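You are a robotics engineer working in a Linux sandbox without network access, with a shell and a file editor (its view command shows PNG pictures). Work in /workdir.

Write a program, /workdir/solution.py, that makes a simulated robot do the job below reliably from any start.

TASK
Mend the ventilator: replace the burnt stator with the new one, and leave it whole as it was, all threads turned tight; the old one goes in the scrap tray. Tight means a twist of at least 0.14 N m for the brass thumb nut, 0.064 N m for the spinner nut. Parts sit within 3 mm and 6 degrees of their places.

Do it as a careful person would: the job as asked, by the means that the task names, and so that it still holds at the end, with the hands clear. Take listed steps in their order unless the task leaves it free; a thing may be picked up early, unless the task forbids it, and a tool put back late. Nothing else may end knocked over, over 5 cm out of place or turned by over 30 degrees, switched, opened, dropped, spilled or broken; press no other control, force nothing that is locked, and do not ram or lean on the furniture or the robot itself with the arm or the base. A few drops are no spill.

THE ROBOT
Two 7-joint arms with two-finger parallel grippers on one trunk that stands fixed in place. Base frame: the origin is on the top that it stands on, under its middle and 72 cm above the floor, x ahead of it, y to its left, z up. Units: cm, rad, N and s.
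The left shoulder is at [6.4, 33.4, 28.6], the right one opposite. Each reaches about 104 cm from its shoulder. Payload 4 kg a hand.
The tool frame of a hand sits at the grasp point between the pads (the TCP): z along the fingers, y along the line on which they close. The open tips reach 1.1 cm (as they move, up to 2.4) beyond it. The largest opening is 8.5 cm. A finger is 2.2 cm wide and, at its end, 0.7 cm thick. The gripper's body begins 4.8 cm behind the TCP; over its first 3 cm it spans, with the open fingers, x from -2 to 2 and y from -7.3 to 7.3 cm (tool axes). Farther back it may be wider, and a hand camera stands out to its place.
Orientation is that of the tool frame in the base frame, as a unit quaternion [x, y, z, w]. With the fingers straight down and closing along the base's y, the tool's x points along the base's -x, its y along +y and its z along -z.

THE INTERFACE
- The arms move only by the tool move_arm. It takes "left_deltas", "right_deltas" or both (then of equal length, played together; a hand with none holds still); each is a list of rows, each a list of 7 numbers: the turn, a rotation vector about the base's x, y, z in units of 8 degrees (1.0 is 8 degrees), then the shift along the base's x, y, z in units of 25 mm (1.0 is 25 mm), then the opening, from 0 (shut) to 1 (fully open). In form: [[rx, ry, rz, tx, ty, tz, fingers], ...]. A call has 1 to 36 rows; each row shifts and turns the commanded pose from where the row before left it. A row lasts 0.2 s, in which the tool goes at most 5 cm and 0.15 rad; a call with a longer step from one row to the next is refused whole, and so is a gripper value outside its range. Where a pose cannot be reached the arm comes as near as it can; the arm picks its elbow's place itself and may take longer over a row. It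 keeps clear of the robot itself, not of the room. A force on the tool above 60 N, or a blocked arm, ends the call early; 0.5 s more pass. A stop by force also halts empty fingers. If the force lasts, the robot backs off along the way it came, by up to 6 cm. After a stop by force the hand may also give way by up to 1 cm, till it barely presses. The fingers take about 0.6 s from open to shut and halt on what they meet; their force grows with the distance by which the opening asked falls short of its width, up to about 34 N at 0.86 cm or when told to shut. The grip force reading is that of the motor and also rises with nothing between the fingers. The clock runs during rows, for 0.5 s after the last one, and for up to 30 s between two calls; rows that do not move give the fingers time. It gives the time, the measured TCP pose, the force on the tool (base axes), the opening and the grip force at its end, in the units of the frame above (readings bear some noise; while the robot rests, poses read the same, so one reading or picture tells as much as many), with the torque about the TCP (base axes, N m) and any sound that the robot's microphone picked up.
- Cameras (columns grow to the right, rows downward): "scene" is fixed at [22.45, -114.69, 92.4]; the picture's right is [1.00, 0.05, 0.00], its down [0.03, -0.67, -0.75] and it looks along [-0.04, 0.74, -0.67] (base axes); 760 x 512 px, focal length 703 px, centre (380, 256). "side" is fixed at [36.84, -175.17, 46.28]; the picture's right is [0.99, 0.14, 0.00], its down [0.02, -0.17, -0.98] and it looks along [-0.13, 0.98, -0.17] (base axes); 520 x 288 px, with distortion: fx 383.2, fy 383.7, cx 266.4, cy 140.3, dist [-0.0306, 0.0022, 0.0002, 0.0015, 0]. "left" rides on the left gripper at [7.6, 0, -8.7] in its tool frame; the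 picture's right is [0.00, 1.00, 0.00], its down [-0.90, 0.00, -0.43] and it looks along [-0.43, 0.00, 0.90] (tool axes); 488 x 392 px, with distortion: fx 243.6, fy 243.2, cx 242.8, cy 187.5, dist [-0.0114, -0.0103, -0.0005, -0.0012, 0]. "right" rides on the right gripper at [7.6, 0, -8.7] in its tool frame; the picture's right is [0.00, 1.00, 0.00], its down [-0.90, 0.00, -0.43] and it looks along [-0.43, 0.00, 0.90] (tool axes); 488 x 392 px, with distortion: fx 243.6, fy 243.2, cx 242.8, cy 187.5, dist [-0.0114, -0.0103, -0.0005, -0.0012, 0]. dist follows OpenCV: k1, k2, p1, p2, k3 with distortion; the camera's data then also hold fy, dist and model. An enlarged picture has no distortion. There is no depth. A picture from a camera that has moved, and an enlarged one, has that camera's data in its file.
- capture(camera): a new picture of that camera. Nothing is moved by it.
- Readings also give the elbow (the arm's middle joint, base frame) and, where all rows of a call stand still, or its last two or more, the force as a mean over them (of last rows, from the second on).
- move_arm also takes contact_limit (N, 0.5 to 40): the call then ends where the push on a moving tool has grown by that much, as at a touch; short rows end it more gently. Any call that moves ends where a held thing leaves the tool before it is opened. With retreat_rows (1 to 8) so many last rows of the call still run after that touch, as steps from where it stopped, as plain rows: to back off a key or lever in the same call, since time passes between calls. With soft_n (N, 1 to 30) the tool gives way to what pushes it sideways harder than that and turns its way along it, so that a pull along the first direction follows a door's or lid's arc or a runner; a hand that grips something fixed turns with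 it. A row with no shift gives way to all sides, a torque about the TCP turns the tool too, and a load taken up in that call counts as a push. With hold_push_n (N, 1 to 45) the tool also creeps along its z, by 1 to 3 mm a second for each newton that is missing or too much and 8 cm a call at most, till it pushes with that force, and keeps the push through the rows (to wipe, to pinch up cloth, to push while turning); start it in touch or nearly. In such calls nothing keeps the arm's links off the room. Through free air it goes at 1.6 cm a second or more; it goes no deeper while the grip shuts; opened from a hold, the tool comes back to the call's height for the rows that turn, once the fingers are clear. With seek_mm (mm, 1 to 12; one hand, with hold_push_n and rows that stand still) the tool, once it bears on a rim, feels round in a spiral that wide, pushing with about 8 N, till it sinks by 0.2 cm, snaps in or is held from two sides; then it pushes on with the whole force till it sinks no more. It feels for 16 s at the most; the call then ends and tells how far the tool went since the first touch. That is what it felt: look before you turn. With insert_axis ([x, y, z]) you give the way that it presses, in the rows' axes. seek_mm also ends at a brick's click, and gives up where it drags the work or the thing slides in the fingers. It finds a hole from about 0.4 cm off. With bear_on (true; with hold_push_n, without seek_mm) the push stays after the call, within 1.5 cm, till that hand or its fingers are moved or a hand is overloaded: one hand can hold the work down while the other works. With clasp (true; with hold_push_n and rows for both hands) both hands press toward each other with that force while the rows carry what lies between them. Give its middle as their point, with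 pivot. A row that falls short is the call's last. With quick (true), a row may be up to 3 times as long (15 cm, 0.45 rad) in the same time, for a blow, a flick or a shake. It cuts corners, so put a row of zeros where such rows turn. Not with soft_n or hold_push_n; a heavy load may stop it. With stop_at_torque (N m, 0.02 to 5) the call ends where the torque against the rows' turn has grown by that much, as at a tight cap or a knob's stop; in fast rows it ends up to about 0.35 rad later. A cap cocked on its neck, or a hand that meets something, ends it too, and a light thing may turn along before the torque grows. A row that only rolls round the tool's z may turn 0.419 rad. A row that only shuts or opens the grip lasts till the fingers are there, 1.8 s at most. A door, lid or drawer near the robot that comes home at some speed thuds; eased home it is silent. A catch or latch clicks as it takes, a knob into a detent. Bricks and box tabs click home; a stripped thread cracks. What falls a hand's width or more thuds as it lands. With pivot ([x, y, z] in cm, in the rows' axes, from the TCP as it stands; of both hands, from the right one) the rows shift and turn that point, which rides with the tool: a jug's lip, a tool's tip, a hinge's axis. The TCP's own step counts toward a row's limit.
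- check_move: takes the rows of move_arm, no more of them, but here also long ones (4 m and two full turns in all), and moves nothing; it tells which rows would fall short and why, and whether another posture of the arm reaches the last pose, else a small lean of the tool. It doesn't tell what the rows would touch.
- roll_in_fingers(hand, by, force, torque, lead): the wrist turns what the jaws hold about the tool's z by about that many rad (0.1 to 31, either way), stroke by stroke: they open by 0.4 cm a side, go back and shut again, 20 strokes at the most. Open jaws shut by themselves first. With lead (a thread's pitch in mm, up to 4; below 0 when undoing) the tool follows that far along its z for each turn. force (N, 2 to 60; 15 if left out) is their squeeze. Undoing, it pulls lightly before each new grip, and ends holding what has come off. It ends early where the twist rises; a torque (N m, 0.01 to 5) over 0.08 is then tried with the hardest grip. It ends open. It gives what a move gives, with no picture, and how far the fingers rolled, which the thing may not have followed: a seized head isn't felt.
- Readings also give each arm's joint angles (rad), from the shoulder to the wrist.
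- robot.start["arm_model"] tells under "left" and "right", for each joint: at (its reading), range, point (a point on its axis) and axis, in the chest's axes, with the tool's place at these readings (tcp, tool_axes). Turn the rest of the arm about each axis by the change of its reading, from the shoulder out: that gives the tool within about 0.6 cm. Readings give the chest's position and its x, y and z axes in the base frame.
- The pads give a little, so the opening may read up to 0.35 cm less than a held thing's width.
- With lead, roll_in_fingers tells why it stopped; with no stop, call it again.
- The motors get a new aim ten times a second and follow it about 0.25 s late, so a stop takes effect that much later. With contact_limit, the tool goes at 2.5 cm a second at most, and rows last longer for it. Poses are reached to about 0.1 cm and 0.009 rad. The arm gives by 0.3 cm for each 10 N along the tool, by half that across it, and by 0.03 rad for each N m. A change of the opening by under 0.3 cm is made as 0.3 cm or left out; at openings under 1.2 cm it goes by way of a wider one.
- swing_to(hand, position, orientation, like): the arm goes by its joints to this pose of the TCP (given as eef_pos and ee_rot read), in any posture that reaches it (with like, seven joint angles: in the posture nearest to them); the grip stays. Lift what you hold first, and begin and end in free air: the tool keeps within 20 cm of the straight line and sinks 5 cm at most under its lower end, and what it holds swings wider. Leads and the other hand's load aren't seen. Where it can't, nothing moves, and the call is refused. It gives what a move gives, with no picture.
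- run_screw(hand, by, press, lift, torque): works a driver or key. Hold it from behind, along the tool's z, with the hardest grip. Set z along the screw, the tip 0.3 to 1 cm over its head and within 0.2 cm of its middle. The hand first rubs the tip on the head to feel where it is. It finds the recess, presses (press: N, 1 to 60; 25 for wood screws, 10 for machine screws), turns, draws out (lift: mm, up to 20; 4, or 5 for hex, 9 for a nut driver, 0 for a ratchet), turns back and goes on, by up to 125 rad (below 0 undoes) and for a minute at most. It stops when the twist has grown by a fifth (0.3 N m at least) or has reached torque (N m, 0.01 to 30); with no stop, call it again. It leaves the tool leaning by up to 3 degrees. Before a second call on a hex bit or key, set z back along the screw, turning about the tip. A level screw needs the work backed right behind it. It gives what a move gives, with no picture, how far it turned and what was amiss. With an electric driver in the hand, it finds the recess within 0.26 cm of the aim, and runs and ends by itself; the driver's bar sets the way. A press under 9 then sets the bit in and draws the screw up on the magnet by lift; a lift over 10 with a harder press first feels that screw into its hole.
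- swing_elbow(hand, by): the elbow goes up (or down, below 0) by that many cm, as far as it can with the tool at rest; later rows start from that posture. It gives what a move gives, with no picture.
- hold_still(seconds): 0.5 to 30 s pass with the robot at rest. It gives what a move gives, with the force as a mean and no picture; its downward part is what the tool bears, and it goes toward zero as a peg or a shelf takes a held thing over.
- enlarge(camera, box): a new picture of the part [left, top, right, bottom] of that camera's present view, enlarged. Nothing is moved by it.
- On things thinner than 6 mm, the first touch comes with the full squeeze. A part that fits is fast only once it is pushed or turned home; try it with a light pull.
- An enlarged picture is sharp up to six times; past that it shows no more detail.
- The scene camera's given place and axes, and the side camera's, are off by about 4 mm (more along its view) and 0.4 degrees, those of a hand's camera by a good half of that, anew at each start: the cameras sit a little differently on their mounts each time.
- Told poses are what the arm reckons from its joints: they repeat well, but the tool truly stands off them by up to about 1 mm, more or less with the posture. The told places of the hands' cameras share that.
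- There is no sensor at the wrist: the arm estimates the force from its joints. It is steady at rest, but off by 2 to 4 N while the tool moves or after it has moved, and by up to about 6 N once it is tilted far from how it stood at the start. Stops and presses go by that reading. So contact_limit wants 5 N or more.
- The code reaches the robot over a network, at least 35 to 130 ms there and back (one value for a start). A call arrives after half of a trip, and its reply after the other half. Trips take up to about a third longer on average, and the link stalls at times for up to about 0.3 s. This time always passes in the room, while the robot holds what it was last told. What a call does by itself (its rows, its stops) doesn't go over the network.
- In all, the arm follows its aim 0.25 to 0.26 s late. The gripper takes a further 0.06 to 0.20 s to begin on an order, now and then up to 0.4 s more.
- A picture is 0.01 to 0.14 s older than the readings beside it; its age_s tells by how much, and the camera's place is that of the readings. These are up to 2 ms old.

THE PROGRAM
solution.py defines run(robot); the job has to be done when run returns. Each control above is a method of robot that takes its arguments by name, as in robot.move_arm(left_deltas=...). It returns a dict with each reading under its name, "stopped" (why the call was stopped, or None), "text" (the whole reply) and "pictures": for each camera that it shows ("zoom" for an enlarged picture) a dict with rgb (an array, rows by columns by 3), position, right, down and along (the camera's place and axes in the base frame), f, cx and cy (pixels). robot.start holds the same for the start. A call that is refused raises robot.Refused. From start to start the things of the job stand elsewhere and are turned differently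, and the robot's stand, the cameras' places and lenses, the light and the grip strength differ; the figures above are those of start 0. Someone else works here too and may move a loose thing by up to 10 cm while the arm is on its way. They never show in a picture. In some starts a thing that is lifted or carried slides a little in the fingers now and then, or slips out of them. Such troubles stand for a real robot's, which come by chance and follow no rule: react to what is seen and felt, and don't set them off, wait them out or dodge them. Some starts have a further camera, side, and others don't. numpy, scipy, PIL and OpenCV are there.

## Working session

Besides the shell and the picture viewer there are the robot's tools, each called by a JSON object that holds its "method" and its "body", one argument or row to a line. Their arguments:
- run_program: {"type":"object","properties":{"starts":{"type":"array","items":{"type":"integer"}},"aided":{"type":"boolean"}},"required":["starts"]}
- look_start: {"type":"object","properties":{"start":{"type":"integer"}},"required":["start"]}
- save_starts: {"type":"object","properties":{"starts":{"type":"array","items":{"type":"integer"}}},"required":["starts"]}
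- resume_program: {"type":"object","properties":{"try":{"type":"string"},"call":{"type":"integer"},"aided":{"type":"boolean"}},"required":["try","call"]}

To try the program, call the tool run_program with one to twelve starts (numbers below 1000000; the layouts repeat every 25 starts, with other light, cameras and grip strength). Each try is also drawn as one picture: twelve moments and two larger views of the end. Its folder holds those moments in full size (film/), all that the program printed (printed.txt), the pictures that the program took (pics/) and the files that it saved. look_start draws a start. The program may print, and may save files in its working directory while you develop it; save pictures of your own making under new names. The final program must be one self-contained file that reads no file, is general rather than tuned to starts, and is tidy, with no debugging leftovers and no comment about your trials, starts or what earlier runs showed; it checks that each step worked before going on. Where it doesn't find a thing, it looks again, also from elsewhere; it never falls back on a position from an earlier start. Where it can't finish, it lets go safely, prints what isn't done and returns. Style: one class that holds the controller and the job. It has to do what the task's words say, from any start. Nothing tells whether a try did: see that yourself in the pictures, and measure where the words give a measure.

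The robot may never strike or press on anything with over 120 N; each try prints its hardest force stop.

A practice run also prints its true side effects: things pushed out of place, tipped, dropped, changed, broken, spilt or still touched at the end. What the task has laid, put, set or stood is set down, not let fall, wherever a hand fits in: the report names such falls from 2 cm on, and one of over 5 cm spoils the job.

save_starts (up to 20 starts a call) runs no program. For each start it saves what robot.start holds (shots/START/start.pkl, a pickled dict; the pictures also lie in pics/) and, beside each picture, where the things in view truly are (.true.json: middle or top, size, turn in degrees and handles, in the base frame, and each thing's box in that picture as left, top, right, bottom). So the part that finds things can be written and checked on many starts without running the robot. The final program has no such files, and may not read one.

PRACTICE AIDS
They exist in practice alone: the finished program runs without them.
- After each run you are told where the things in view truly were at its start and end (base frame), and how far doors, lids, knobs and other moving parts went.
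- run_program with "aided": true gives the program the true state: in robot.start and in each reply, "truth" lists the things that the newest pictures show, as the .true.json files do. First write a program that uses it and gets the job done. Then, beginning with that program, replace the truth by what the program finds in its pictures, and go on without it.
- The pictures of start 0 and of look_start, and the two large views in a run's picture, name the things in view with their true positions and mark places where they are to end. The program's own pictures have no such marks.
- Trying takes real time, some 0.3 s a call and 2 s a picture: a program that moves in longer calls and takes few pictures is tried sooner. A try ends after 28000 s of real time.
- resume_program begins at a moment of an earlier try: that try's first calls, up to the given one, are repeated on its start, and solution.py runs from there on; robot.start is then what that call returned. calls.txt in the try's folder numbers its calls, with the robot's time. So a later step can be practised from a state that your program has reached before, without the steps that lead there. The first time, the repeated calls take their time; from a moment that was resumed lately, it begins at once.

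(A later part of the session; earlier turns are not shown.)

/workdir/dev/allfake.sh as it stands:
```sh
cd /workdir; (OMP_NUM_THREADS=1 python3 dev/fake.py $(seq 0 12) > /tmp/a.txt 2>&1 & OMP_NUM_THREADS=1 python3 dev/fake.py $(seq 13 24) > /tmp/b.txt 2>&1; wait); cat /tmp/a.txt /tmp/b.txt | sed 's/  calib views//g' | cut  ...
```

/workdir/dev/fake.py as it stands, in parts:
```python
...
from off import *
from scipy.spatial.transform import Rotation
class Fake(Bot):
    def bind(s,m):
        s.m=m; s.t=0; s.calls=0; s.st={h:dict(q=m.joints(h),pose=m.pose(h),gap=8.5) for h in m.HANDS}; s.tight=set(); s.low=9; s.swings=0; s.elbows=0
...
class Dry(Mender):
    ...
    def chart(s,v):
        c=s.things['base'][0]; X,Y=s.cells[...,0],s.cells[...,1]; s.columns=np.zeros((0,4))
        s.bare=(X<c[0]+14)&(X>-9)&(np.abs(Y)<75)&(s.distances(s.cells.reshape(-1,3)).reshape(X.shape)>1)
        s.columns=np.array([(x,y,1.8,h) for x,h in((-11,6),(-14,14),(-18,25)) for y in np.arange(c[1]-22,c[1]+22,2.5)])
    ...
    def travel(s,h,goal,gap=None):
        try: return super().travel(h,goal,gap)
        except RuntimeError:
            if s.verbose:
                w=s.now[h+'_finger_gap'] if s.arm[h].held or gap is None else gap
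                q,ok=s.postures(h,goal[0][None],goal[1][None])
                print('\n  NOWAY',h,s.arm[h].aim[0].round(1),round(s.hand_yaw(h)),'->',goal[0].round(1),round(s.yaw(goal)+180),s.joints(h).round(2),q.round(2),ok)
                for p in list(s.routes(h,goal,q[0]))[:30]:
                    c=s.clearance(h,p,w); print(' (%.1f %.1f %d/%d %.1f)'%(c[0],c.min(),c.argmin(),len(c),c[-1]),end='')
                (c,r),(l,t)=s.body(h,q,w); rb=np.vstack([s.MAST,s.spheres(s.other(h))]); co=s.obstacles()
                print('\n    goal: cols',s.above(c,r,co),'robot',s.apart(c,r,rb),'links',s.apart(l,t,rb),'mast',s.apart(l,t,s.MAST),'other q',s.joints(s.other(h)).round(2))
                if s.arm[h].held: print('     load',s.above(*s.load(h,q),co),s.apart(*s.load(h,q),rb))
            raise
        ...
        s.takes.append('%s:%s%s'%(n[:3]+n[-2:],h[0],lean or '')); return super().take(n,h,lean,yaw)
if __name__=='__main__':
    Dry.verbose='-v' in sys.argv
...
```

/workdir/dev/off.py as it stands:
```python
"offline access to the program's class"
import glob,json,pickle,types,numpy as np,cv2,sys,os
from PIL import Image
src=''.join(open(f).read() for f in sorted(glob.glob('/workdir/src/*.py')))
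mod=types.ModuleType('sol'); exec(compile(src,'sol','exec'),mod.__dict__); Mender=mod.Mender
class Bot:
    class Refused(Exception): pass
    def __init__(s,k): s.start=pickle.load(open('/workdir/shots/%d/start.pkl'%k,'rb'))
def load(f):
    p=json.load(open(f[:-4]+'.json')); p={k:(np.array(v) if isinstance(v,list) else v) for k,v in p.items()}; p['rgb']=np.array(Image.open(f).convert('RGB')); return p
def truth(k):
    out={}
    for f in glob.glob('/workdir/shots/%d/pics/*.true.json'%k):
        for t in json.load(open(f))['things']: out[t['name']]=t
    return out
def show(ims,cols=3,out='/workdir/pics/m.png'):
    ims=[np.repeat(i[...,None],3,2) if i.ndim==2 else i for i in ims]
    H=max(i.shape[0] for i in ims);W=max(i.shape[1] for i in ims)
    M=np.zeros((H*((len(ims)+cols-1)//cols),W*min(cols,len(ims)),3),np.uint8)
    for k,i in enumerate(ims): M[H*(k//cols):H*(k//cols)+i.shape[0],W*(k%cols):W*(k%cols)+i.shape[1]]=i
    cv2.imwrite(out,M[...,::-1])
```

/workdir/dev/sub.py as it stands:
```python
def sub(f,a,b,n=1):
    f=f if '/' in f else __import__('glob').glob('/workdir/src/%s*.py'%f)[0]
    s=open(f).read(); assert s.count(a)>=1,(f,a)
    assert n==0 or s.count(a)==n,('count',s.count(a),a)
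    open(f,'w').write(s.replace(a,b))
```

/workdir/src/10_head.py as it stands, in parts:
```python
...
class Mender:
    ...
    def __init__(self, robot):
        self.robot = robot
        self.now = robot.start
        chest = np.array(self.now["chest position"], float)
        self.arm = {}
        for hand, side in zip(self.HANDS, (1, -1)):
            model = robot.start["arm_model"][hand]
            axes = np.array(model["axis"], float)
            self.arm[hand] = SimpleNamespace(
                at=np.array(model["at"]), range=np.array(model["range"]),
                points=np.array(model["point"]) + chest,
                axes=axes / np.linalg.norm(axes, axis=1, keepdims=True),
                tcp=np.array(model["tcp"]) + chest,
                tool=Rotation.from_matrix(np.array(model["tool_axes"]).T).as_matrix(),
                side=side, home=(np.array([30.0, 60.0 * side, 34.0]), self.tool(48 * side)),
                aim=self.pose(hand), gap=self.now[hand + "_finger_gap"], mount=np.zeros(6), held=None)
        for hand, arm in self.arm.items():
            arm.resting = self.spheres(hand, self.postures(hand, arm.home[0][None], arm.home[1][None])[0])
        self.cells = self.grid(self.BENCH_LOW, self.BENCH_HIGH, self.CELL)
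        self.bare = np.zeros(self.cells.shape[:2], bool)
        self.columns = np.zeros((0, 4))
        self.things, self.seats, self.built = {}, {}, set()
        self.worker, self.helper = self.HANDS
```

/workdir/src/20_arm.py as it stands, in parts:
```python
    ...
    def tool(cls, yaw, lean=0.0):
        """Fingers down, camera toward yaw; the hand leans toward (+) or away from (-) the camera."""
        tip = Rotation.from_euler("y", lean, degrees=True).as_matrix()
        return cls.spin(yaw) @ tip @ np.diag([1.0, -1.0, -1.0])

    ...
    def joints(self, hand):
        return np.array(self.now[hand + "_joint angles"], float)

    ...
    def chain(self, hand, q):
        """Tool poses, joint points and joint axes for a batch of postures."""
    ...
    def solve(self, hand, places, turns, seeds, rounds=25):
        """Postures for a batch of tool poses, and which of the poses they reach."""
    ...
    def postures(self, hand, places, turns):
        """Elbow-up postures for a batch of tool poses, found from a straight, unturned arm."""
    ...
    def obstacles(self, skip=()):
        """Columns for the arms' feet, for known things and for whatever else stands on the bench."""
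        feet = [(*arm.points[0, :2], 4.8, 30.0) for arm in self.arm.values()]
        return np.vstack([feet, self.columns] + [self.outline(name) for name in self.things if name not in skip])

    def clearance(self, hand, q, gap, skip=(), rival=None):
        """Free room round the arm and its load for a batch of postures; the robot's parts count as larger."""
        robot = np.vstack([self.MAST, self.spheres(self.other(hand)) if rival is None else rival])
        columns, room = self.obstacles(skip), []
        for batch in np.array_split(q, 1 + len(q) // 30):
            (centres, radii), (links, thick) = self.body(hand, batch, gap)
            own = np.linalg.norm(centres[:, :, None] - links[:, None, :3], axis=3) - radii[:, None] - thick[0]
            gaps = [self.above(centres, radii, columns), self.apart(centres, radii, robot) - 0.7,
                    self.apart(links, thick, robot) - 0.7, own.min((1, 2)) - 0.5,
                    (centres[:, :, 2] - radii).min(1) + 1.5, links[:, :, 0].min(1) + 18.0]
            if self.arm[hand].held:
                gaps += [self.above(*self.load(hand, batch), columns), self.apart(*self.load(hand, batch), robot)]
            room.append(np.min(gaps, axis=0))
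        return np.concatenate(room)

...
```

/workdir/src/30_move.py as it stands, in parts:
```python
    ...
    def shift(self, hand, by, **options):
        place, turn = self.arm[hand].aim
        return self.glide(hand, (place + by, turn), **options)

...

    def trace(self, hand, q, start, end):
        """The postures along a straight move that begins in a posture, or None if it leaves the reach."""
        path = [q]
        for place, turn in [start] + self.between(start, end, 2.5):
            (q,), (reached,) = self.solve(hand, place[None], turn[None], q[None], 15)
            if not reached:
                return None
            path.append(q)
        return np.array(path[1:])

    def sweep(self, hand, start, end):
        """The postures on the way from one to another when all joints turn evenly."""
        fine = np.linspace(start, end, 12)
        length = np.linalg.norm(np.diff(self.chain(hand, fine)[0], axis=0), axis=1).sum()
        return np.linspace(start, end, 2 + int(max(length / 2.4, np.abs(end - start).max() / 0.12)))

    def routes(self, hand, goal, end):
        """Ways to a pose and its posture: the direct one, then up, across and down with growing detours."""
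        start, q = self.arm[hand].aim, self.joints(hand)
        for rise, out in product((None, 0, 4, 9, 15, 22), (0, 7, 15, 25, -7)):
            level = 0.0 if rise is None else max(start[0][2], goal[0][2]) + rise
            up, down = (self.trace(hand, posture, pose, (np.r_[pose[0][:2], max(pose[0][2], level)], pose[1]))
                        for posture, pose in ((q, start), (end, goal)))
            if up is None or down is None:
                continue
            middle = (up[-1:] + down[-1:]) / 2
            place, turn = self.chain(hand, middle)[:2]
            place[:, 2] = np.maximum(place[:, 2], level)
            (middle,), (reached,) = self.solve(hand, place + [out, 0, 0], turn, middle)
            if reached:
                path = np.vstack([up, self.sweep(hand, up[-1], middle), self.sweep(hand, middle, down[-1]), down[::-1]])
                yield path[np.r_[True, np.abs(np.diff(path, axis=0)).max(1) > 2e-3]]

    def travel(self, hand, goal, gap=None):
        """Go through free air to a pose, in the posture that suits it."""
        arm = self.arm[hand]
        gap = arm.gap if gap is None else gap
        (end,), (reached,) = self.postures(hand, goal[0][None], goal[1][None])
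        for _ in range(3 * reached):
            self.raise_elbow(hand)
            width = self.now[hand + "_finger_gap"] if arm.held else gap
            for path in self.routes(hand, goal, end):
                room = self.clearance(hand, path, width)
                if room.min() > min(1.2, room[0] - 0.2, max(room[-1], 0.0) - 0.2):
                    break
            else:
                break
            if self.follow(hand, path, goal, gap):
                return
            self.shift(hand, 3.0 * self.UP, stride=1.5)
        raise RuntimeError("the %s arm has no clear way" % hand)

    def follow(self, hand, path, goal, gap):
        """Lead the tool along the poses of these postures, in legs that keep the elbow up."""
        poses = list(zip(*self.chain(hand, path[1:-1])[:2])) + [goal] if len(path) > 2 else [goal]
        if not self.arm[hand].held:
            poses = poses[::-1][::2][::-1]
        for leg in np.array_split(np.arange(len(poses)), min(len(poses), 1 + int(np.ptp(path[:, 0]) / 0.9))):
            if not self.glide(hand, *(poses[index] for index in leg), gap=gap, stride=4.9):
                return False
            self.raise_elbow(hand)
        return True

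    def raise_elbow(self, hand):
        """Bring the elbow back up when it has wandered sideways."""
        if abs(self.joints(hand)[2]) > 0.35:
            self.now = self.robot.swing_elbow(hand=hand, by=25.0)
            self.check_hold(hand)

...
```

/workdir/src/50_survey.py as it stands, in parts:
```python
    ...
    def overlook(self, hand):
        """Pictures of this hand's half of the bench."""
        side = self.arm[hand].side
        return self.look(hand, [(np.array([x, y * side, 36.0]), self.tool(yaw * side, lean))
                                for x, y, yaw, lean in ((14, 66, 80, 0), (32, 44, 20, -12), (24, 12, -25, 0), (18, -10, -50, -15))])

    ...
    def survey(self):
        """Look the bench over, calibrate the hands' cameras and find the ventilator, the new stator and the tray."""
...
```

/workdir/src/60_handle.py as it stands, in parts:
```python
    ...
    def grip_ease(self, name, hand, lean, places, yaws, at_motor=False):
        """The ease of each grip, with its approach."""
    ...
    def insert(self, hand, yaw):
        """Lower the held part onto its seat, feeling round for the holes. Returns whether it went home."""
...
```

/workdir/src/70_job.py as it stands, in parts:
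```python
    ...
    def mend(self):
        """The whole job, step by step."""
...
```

View /workdir/pics/m.png

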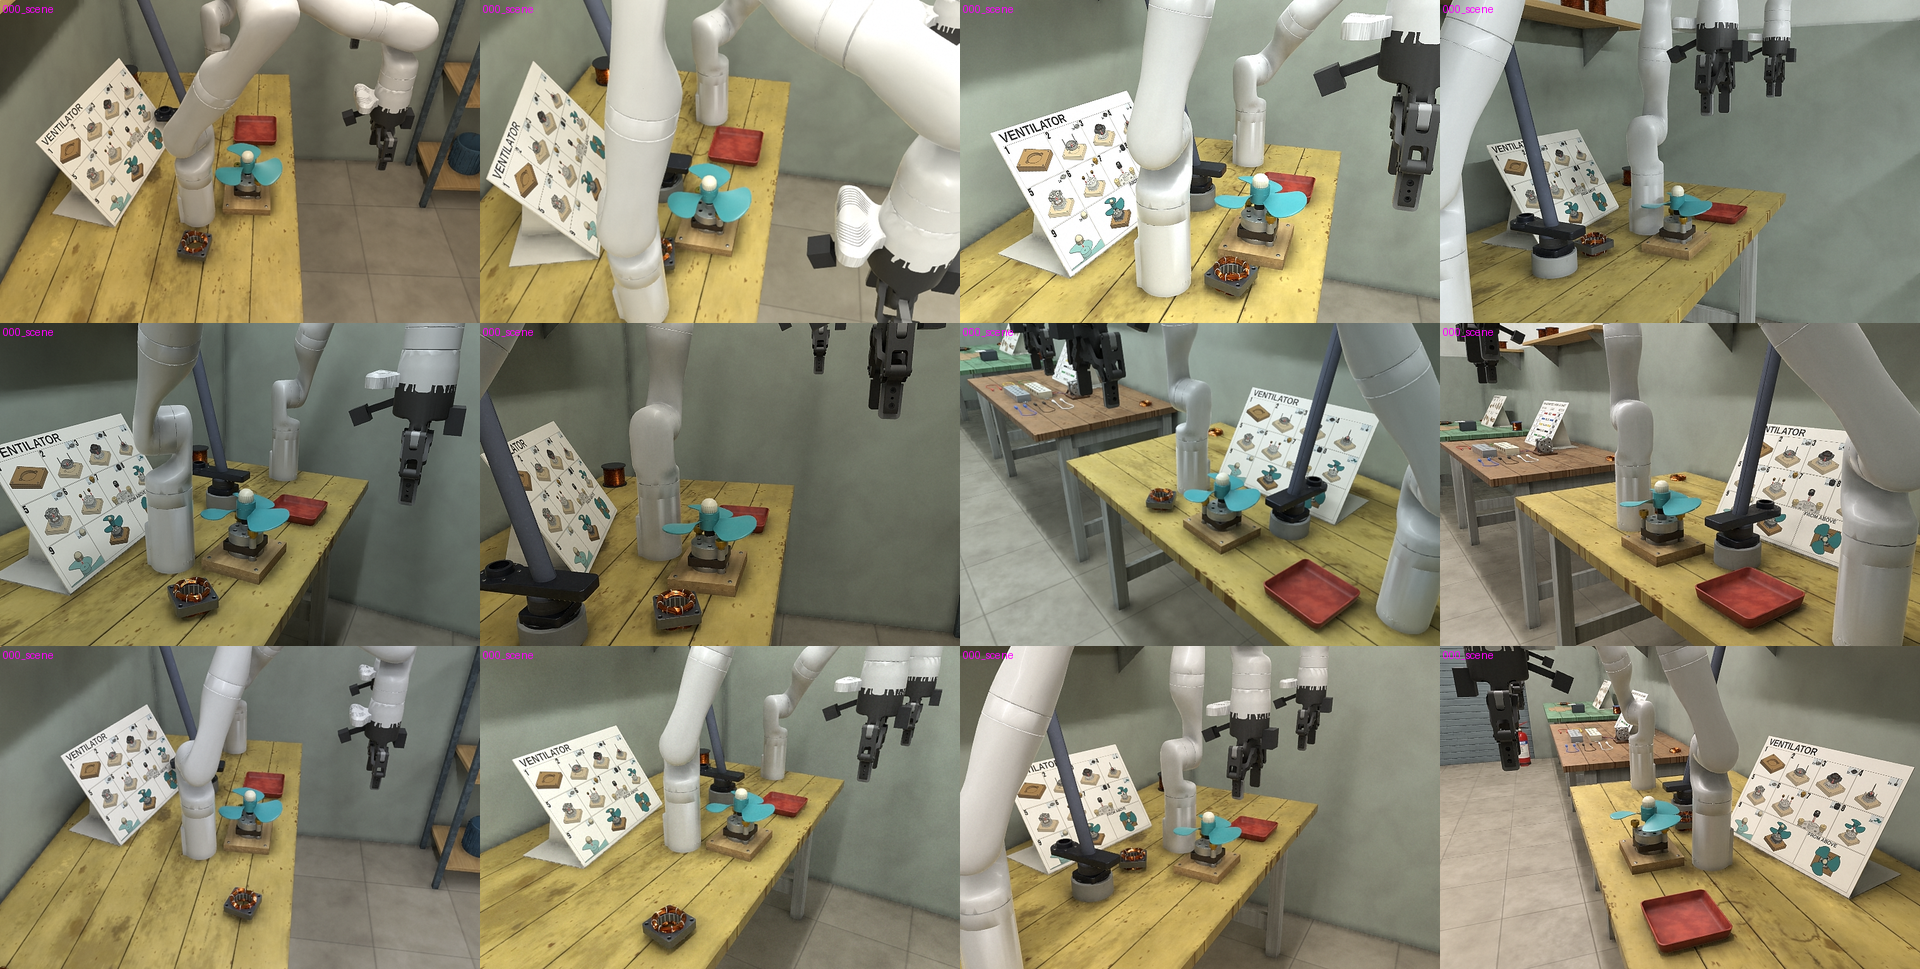

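```bash
cd /workdir/dev && python3 - <<'E'
from sub import sub
s=open('/workdir/src/30_move.py').read()
a=s.index('    def trace(self'); b=s.index('    def follow(self')
s=s[:a]+'''    def sweep(self, hand, start, end):
        """The postures on the way from one to another when all joints turn evenly."""
        fine = np.linspace(start, end, 12)
        length = np.linalg.norm(np.diff(self.chain(hand, fine)[0], axis=0), axis=1).sum()
        return np.linspace(start, end, 2 + int(max(length / 2.0, np.abs(end - start).max() / 0.12)))

    def waypoints(self, hand, goal):
        """The present and the goal's posture, then postures above and beside both and out in the open."""
        arm = self.arm[hand]
        ends = [self.solve(hand, arm.aim[0][None], arm.aim[1][None], self.joints(hand)[None]),
                self.postures(hand, goal[0][None], goal[1][None])]
        if not ends[1][1][0]:
            raise RuntimeError("the %s arm does not reach there" % hand)
        nodes = [q for q, _ in ends]
        shifts = np.array([(0, 0, 5), (0, 0, 10), (0, 0, 17), (6, 0, 8), (12, 0, 16),
                           (3, 7, 10), (3, -7, 10), (14, 10, 18), (14, -10, 18)])
        hubs = np.array(list(product((28, 42), np.arange(-15, 60, 18) * arm.side, (32,))))
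        for (place, turn), (q, _) in zip((arm.aim, goal), ends):
            near = self.solve(hand, place + shifts, np.tile(turn, (len(shifts), 1, 1)), np.tile(q, (len(shifts), 1)))
            far = self.postures(hand, hubs, np.tile(turn, (len(hubs), 1, 1)))
            nodes += [found[reached] for found, reached in (near, far)]
        return np.vstack(nodes)

    def route(self, hand, goal, gap):
        """The postures along the shortest clear way to a pose, by way of the waypoints."""
        nodes = self.waypoints(hand, goal)
        room = self.clearance(hand, nodes, gap)
        usable = (room > 0.5) | (np.arange(len(nodes)) < 2)
        nodes, room = nodes[usable], room[usable]
        places = self.chain(hand, nodes)[0]
        cost = (3.0 + np.linalg.norm(places[:, None] - places, axis=2) + 8 * np.abs(nodes[:, None] - nodes).max(2))
        legs = {}
        while room[1] > -0.4:
            before = dijkstra(cost, indices=0, return_predecessors=True)[1]
            if before[1] < 0:
                break
            stops = [1]
            while stops[0]:
                stops.insert(0, before[stops[0]])
            pairs = list(zip(stops, stops[1:]))
            for a, b in (pair for pair in pairs if pair not in legs):
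                leg = self.sweep(hand, nodes[a], nodes[b])
                ramp = 0.1 * np.arange(len(leg)) - 0.3
                needed = np.minimum(1.3, np.minimum(room[a] + ramp, room[b] + ramp[::-1]))
                if (self.clearance(hand, leg, gap) < needed).any():
                    cost[a, b] = 0.0
                    break
                legs[a, b] = leg
            else:
                return np.vstack([nodes[:1]] + [legs[pair][1:] for pair in pairs])
        raise RuntimeError("the %s arm has no clear way" % hand)

    def travel(self, hand, goal, gap=None):
        """Go through free air to a pose, in the posture that suits it."""
        arm = self.arm[hand]
        gap = arm.gap if gap is None else gap
        for _ in range(3):
            self.raise_elbow(hand)
            if self.follow(hand, self.route(hand, goal, self.now[hand + "_finger_gap"] if arm.held else gap), goal, gap):
                return
            self.shift(hand, 3.0 * self.UP, stride=1.5)
        raise RuntimeError("the %s arm was stopped on its way" % hand)

'''+s[b:]
open('/workdir/src/30_move.py','w').write(s)
sub('30','if abs(self.joints(hand)[2]) > 0.35:','if abs(np.sin(self.joints(hand)[1:3]).prod()) > 0.14:')
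sub('10','from scipy.spatial.transform','from scipy.sparse.csgraph import dijkstra\nfrom scipy.spatial.transform')
sub('10','(np.array([30.0, 60.0 * side, 34.0]), self.tool(48 * side))','(np.array([38.0, 55.0 * side, 32.0]), self.tool(34 * side))')
sub('10','''        self.columns = np.zeros((0, 4))
''','''        self.columns, self.bounds = np.zeros((0, 4)), np.array([-68.0, 68.0])
''')
sub('20','''links[:, :, 0].min(1) + 18.0]''','''links[:, :, 0].min(1) + 18.0,
                    (np.ptp(self.bounds) / 2 - np.abs(centres[:, :, 1] - self.bounds.mean()) - radii).min(1)]''')
sub('50','''((14, 66, 80, 0), (32, 44, 20, -12), (24, 12, -25, 0), (18, -10, -50, -15))''','''((24, 52, 75, -20), (34, 42, 20, 0), (26, 16, -25, 0), (22, -8, -50, -15))''')
sub('50','''        self.columns = np.zeros((0, 4))
        known''','''        self.columns = np.zeros((0, 4))
        self.bounds = np.percentile(self.cells[self.bare][:, 1], (0.5, 99.5)) + [-25.0, 25.0]
        known''')
sub('fake.py'.join(['/workdir/dev/','']),"""                for p in list(s.routes(h,goal,q[0]))[:30]:
                    c=s.clearance(h,p,w); print(' (%.1f %.1f %d/%d %.1f)'%(c[0],c.min(),c.argmin(),len(c),c[-1]),end='')
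""","""                if ok[0]: print(s.clearance(h,s.waypoints(h,goal),w).round(1))
""")
sub('/workdir/dev/fake.py',"s.columns=np.zeros((0,4))\n","s.columns=np.zeros((0,4)); s.bounds=np.array([max(-85,c[1]-65)-25,min(85,c[1]+65)+25])\n")
sub('/workdir/dev/fake.py',"(np.abs(Y)<75)","(np.abs(Y-c[1])<65)")
E
sh allfake.sh | cut -c1-180; cd ..; for k in 1; do OMP_NUM_THREADS=1 python3 dev/fake.py -v $k 2>&1 | grep -v "^  File\|^    try\|^   *~" | cut -c1-420 | tail -22; done
```

```text
0 [19.2, -25.0] [6.7, -45.2, 2.2] right 7; left 11; -> FAIL RuntimeError('handling the burnt stator failed again and again') t 986 calls 330 swings 0 elbows 59 cpu 9 takes 16 imper
1 [14.2, -10.0] [5.0, -21.4, 2.2] right 7; left 11; -> FAIL RuntimeError('no hand can move the shell to a free place') t 454 calls 155 swings 0 elbows 13 cpu 3 takes 5 
2 [19.2, -15.0] [17.6, -30.2, 2.2] right 7; left 11; -> FAIL RuntimeError('no hand can move the shell to a free place') t 461 calls 155 swings 0 elbows 16 cpu 4 takes 5 imper:l-18
3 [19.2, 25.0] [1.8, 12.5, 2.2] left 7; right 11; -> FAIL RuntimeError('no hand can turn the second nut') t 375 calls 124 swings 0 elbows 15 cpu 3 takes 4 
4 [14.2, -10.0] [-2.8, -12.8, 2.2] right 7; left 11; -> FAIL RuntimeError('the left arm has no clear way') t 370 calls 127 swings 0 elbows 14 cpu 3 takes 4 
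5 [19.2, -25.0] [18.1, -44.1, 2.2]   OUT OF REACH right [ -2.1 -15.8  15.8]
   OUT OF REACH right [ -2.6 -14.   12.7]
 right 7; left 11;   OUT OF REACH left [ 21.6 -16.2  21.1]
 -> FAIL RuntimeError('handling the burnt stator failed again and again') t 1058 calls 351 swings 0 elbows 64 cpu 10 takes 16 imper:l-18 buror:l-60 buror:r-60 buror:r-60 buror:r-60
6 [19.2, 25.0] [17.4, 8.5, 2.2]   OUT OF REACH left [ 0.3 17.2 18.8]
 left 7; right 11; -> FAIL RuntimeError('no hand can turn the second nut') t 394 calls 138 swings 0 elbows 20 cpu 3 takes 4 
7 [14.2, -10.0] [2.8, -21.0, 2.2] right 7; left 11; -> FAIL RuntimeError('no hand can move the shell to a free place') t 446 calls 150 swings 0 elbows 11 cpu 3 takes 5 
8 [14.2, -10.0] [18.9, -30.2, 2.2] right 7; left 11; -> FAIL RuntimeError('no hand can move the shell to a free place') t 485 calls 162 swings 0 elbows 18 cpu 4 takes 5 imper:l-18
9 [9.2, -15.0] [-6.2, -40.8, 2.2] right 7; left 10; -> FAIL RuntimeError('no hand can move the shell to a free place') t 467 calls 156 swings 0 elbows 15 cpu 4 takes 5 imper:l-18
10 [19.2, -15.0] [10.3, -43.9, 2.2] right 7; left 8; -> FAIL RuntimeError('no hand can move the shell to a free place') t 426 calls 151 swings 0 elbows 14 cpu 3 takes 5 imper:l-18
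11 [19.2, -15.0] [19.1, -34.1, 2.2] right 7; left 11; -> FAIL RuntimeError('no hand can move the shell to a free place') t 475 calls 161 swings 0 elbows 18 cpu 4 takes 5 imper:l-18
12 [19.2, -25.0] [21.3, -54.1, 2.2] right 7; left 11; -> FAIL RuntimeError('handling the burnt stator failed again and again') t 822 calls 284 swings 0 elbows 27 cpu 9 takes 16 imp
13 [19.2, -15.0] [16.9, -41.5, 2.2] right 7; left 11; -> FAIL RuntimeError('handling the burnt stator failed again and again') t 721 calls 280 swings 0 elbows 24 cpu 6 takes 16 imp
14 [19.2, -25.0] [12.4, -45.9, 2.2]   OUT OF REACH right [ -2.1 -15.8  15.8]
   OUT OF REACH right [ -2.6 -14.   12.7]
 right 7; left 11; -> FAIL RuntimeError('handling the burnt stator failed again and again') t 1011 calls 346 swings 0 elbows 64 cpu 9 takes 16 imper:l-18 buror:l-60 buror:r-60 buro
15 [19.2, -15.0] [18.3, -35.2, 2.2] right 7; left 11; -> FAIL RuntimeError('handling the burnt stator failed again and again') t 993 calls 336 swings 0 elbows 58 cpu 8 takes 16 imp
16 [14.2, -10.0] [22.6, -39.3, 2.2] right 7; left 11; -> FAIL RuntimeError('handling the burnt stator failed again and again') t 720 calls 282 swings 0 elbows 19 cpu 6 takes 16 imp
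17 [19.2, -25.0] [23.2, -63.0, 2.2] right 7; left 11;   OUT OF REACH left [ 21.6 -16.2  21.1]
 -> FAIL RuntimeError('handling the burnt stator failed again and again') t 854 calls 303 swings 0 elbows 28 cpu 10 takes 16 imper:l-18 buror:l-60 buror:l-60 buror:l-60 buror:l-60 
18 [19.2, -25.0] [25.1, -40.3, 2.2] right 7; left 11;   OUT OF REACH left [29. -3. 26.]
   OUT OF REACH left [28.3 -5.3 26.8]
 -> FAIL RuntimeError('handling the burnt stator failed again and again') t 822 calls 277 swings 0 elbows 22 cpu 9 takes 16 imper:l-18 buror:l-60 buror:l-60 buror:l-60 buror:l-60 b
19 [19.2, 25.0] [0.5, 16.2, 2.2] left 7; right 11; -> FAIL RuntimeError('no hand can turn the second nut') t 362 calls 123 swings 0 elbows 14 cpu 3 takes 4 
20 [19.2, -25.0] [22.1, -51.2, 2.2]   OUT OF REACH right [ -1.3 -17.7  18.8]
   OUT OF REACH right [ -2.6 -14.   12.7]
 right 7; left 11; -> FAIL RuntimeError('handling the burnt stator failed again and again') t 847 calls 295 swings 0 elbows 29 cpu 9 takes 16 imper:l-18 buror:l-60 buror:l-60 buror
21 [19.2, -15.0] [26.6, -29.2, 2.2] right 7; left 11; -> FAIL RuntimeError('handling the burnt stator failed again and again') t 715 calls 276 swings 0 elbows 22 cpu 6 takes 16 imp
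22 [19.2, -25.0] [19.5, -46.5, 2.2]   OUT OF REACH right [ -1.3 -17.7  18.8]
   OUT OF REACH right [ -2.6 -14.   12.7]
 right 7; left 11;   OUT OF REACH left [ 21.6 -16.2  21.1]
 -> FAIL RuntimeError('handling the burnt stator failed again and again') t 876 calls 308 swings 0 elbows 26 cpu 10 takes 16 imper:l-18 buror:l-60 buror:l-60 buror:l-60 buror:l-60 
23 [14.2, -10.0] [21.7, -28.2, 2.2] right 7; left 11; -> FAIL RuntimeError('no hand can move the shell to a free place') t 490 calls 164 swings 0 elbows 20 cpu 4 takes 5 imper:l-18
24 [19.2, 25.0] [4.3, 10.7, 2.2] left 7; right 11; -> FAIL RuntimeError('no hand can turn the second nut') t 362 calls 124 swings 0 elbows 15 cpu 3 takes 4 
Traceback (most recent call last):
RuntimeError: no hand can move the shell to a free place
1 [14.2, -10.0] [5.0, -21.4, 2.2]  calib views right 7;  calib views left 11;
  take spinner left 0 270 [ 14.2 -10.   14. ]
  take impeller left 0 270 [ 14.2 -10.   10.4]
  take collar left 0 270 [ 14.2 -10.    8.8]
  take first nut left 0 -45 [ 17.1 -12.9   8. ]
  take second nut left 0 -45 [11.3 -7.1  8. ] -> FAIL RuntimeError('no hand can move the shell to a free place') t 454 calls 155 swings 0 elbows 13 cpu 3 takes 5 
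```

```bash
cd /workdir && cat > dev/plot.py <<'E'
from fake import *
def plan_image(m,name=None,lean=0,S=5):
    lo=np.array([-25,-80]); W,H=160*S,65*S
    im=np.zeros((H,W,3),np.uint8)
    def px(p): return (int((p[1]-lo[1])*S),int((p[0]-lo[0])*S))
    for c in m.cells[m.bare][::1]: cv2.rectangle(im,px(c-0.25),px(c+0.25),(110,100,50),-1)
    if name:
        P=m.cells[::4,::4][m.bare[::4,::4]]
        for h,col in (('left',(0,255,0)),('right',(80,160,255))):
            yaws=np.tile(np.arange(0,360,30.),len(P)); e=m.grip_ease(name,h,lean,np.repeat(P,12,0),yaws).reshape(-1,12).max(1)
            for p,v in zip(P,e):
                if np.isfinite(v): cv2.circle(im,tuple(np.array(px(p))+(2 if h=='left' else -2)),2 if v>-2 else 1,col,-1)
    for x,y,r,t in m.obstacles(): cv2.circle(im,px((x,y)),int(r*S),(255,255,255),1)
    cv2.circle(im,px((0,0)),int(5.2*S),(255,0,0),1)
    for n,(p,_) in m.things.items(): cv2.putText(im,n[:3]+n[-2:],px(p),0,0.4,(255,0,255),1)
    return im
if __name__=='__main__':
    ims=[]
    for k in map(int,sys.argv[3:]):
        b=Fake(k); m=Dry(b); b.bind(m); m.T=truth(k); m.takes=[]
        if sys.argv[1]=='start': m.survey()
        else:
            try: m.mend()
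            except RuntimeError as e: print(k,e)
        im=plan_image(m,*( (sys.argv[2].split(':')[0],float(sys.argv[2].split(':')[1])) if ':' in sys.argv[2] else ())); cv2.putText(im,str(k),(5,20),0,0.7,(255,255,255),2); ims.append(im)
    show(ims,2)
E
cd dev; OMP_NUM_THREADS=1 python3 plot.py end shell:0 0 1 2 3 4 8 9 12 2>&1 | sed 's/  calib views//g' | cut -c1-150
```

```text
 right 7; left 11;0 handling the burnt stator failed again and again
 right 7; left 11;1 no hand can move the shell to a free place
 right 7; left 11;2 no hand can move the shell to a free place
 left 7; right 11;3 no hand can turn the second nut
 right 7; left 11;4 the left arm has no clear way
 right 7; left 11;8 no hand can move the shell to a free place
 right 7; left 10;9 no hand can move the shell to a free place
 right 7; left 11;12 handling the burnt stator failed again and again
```

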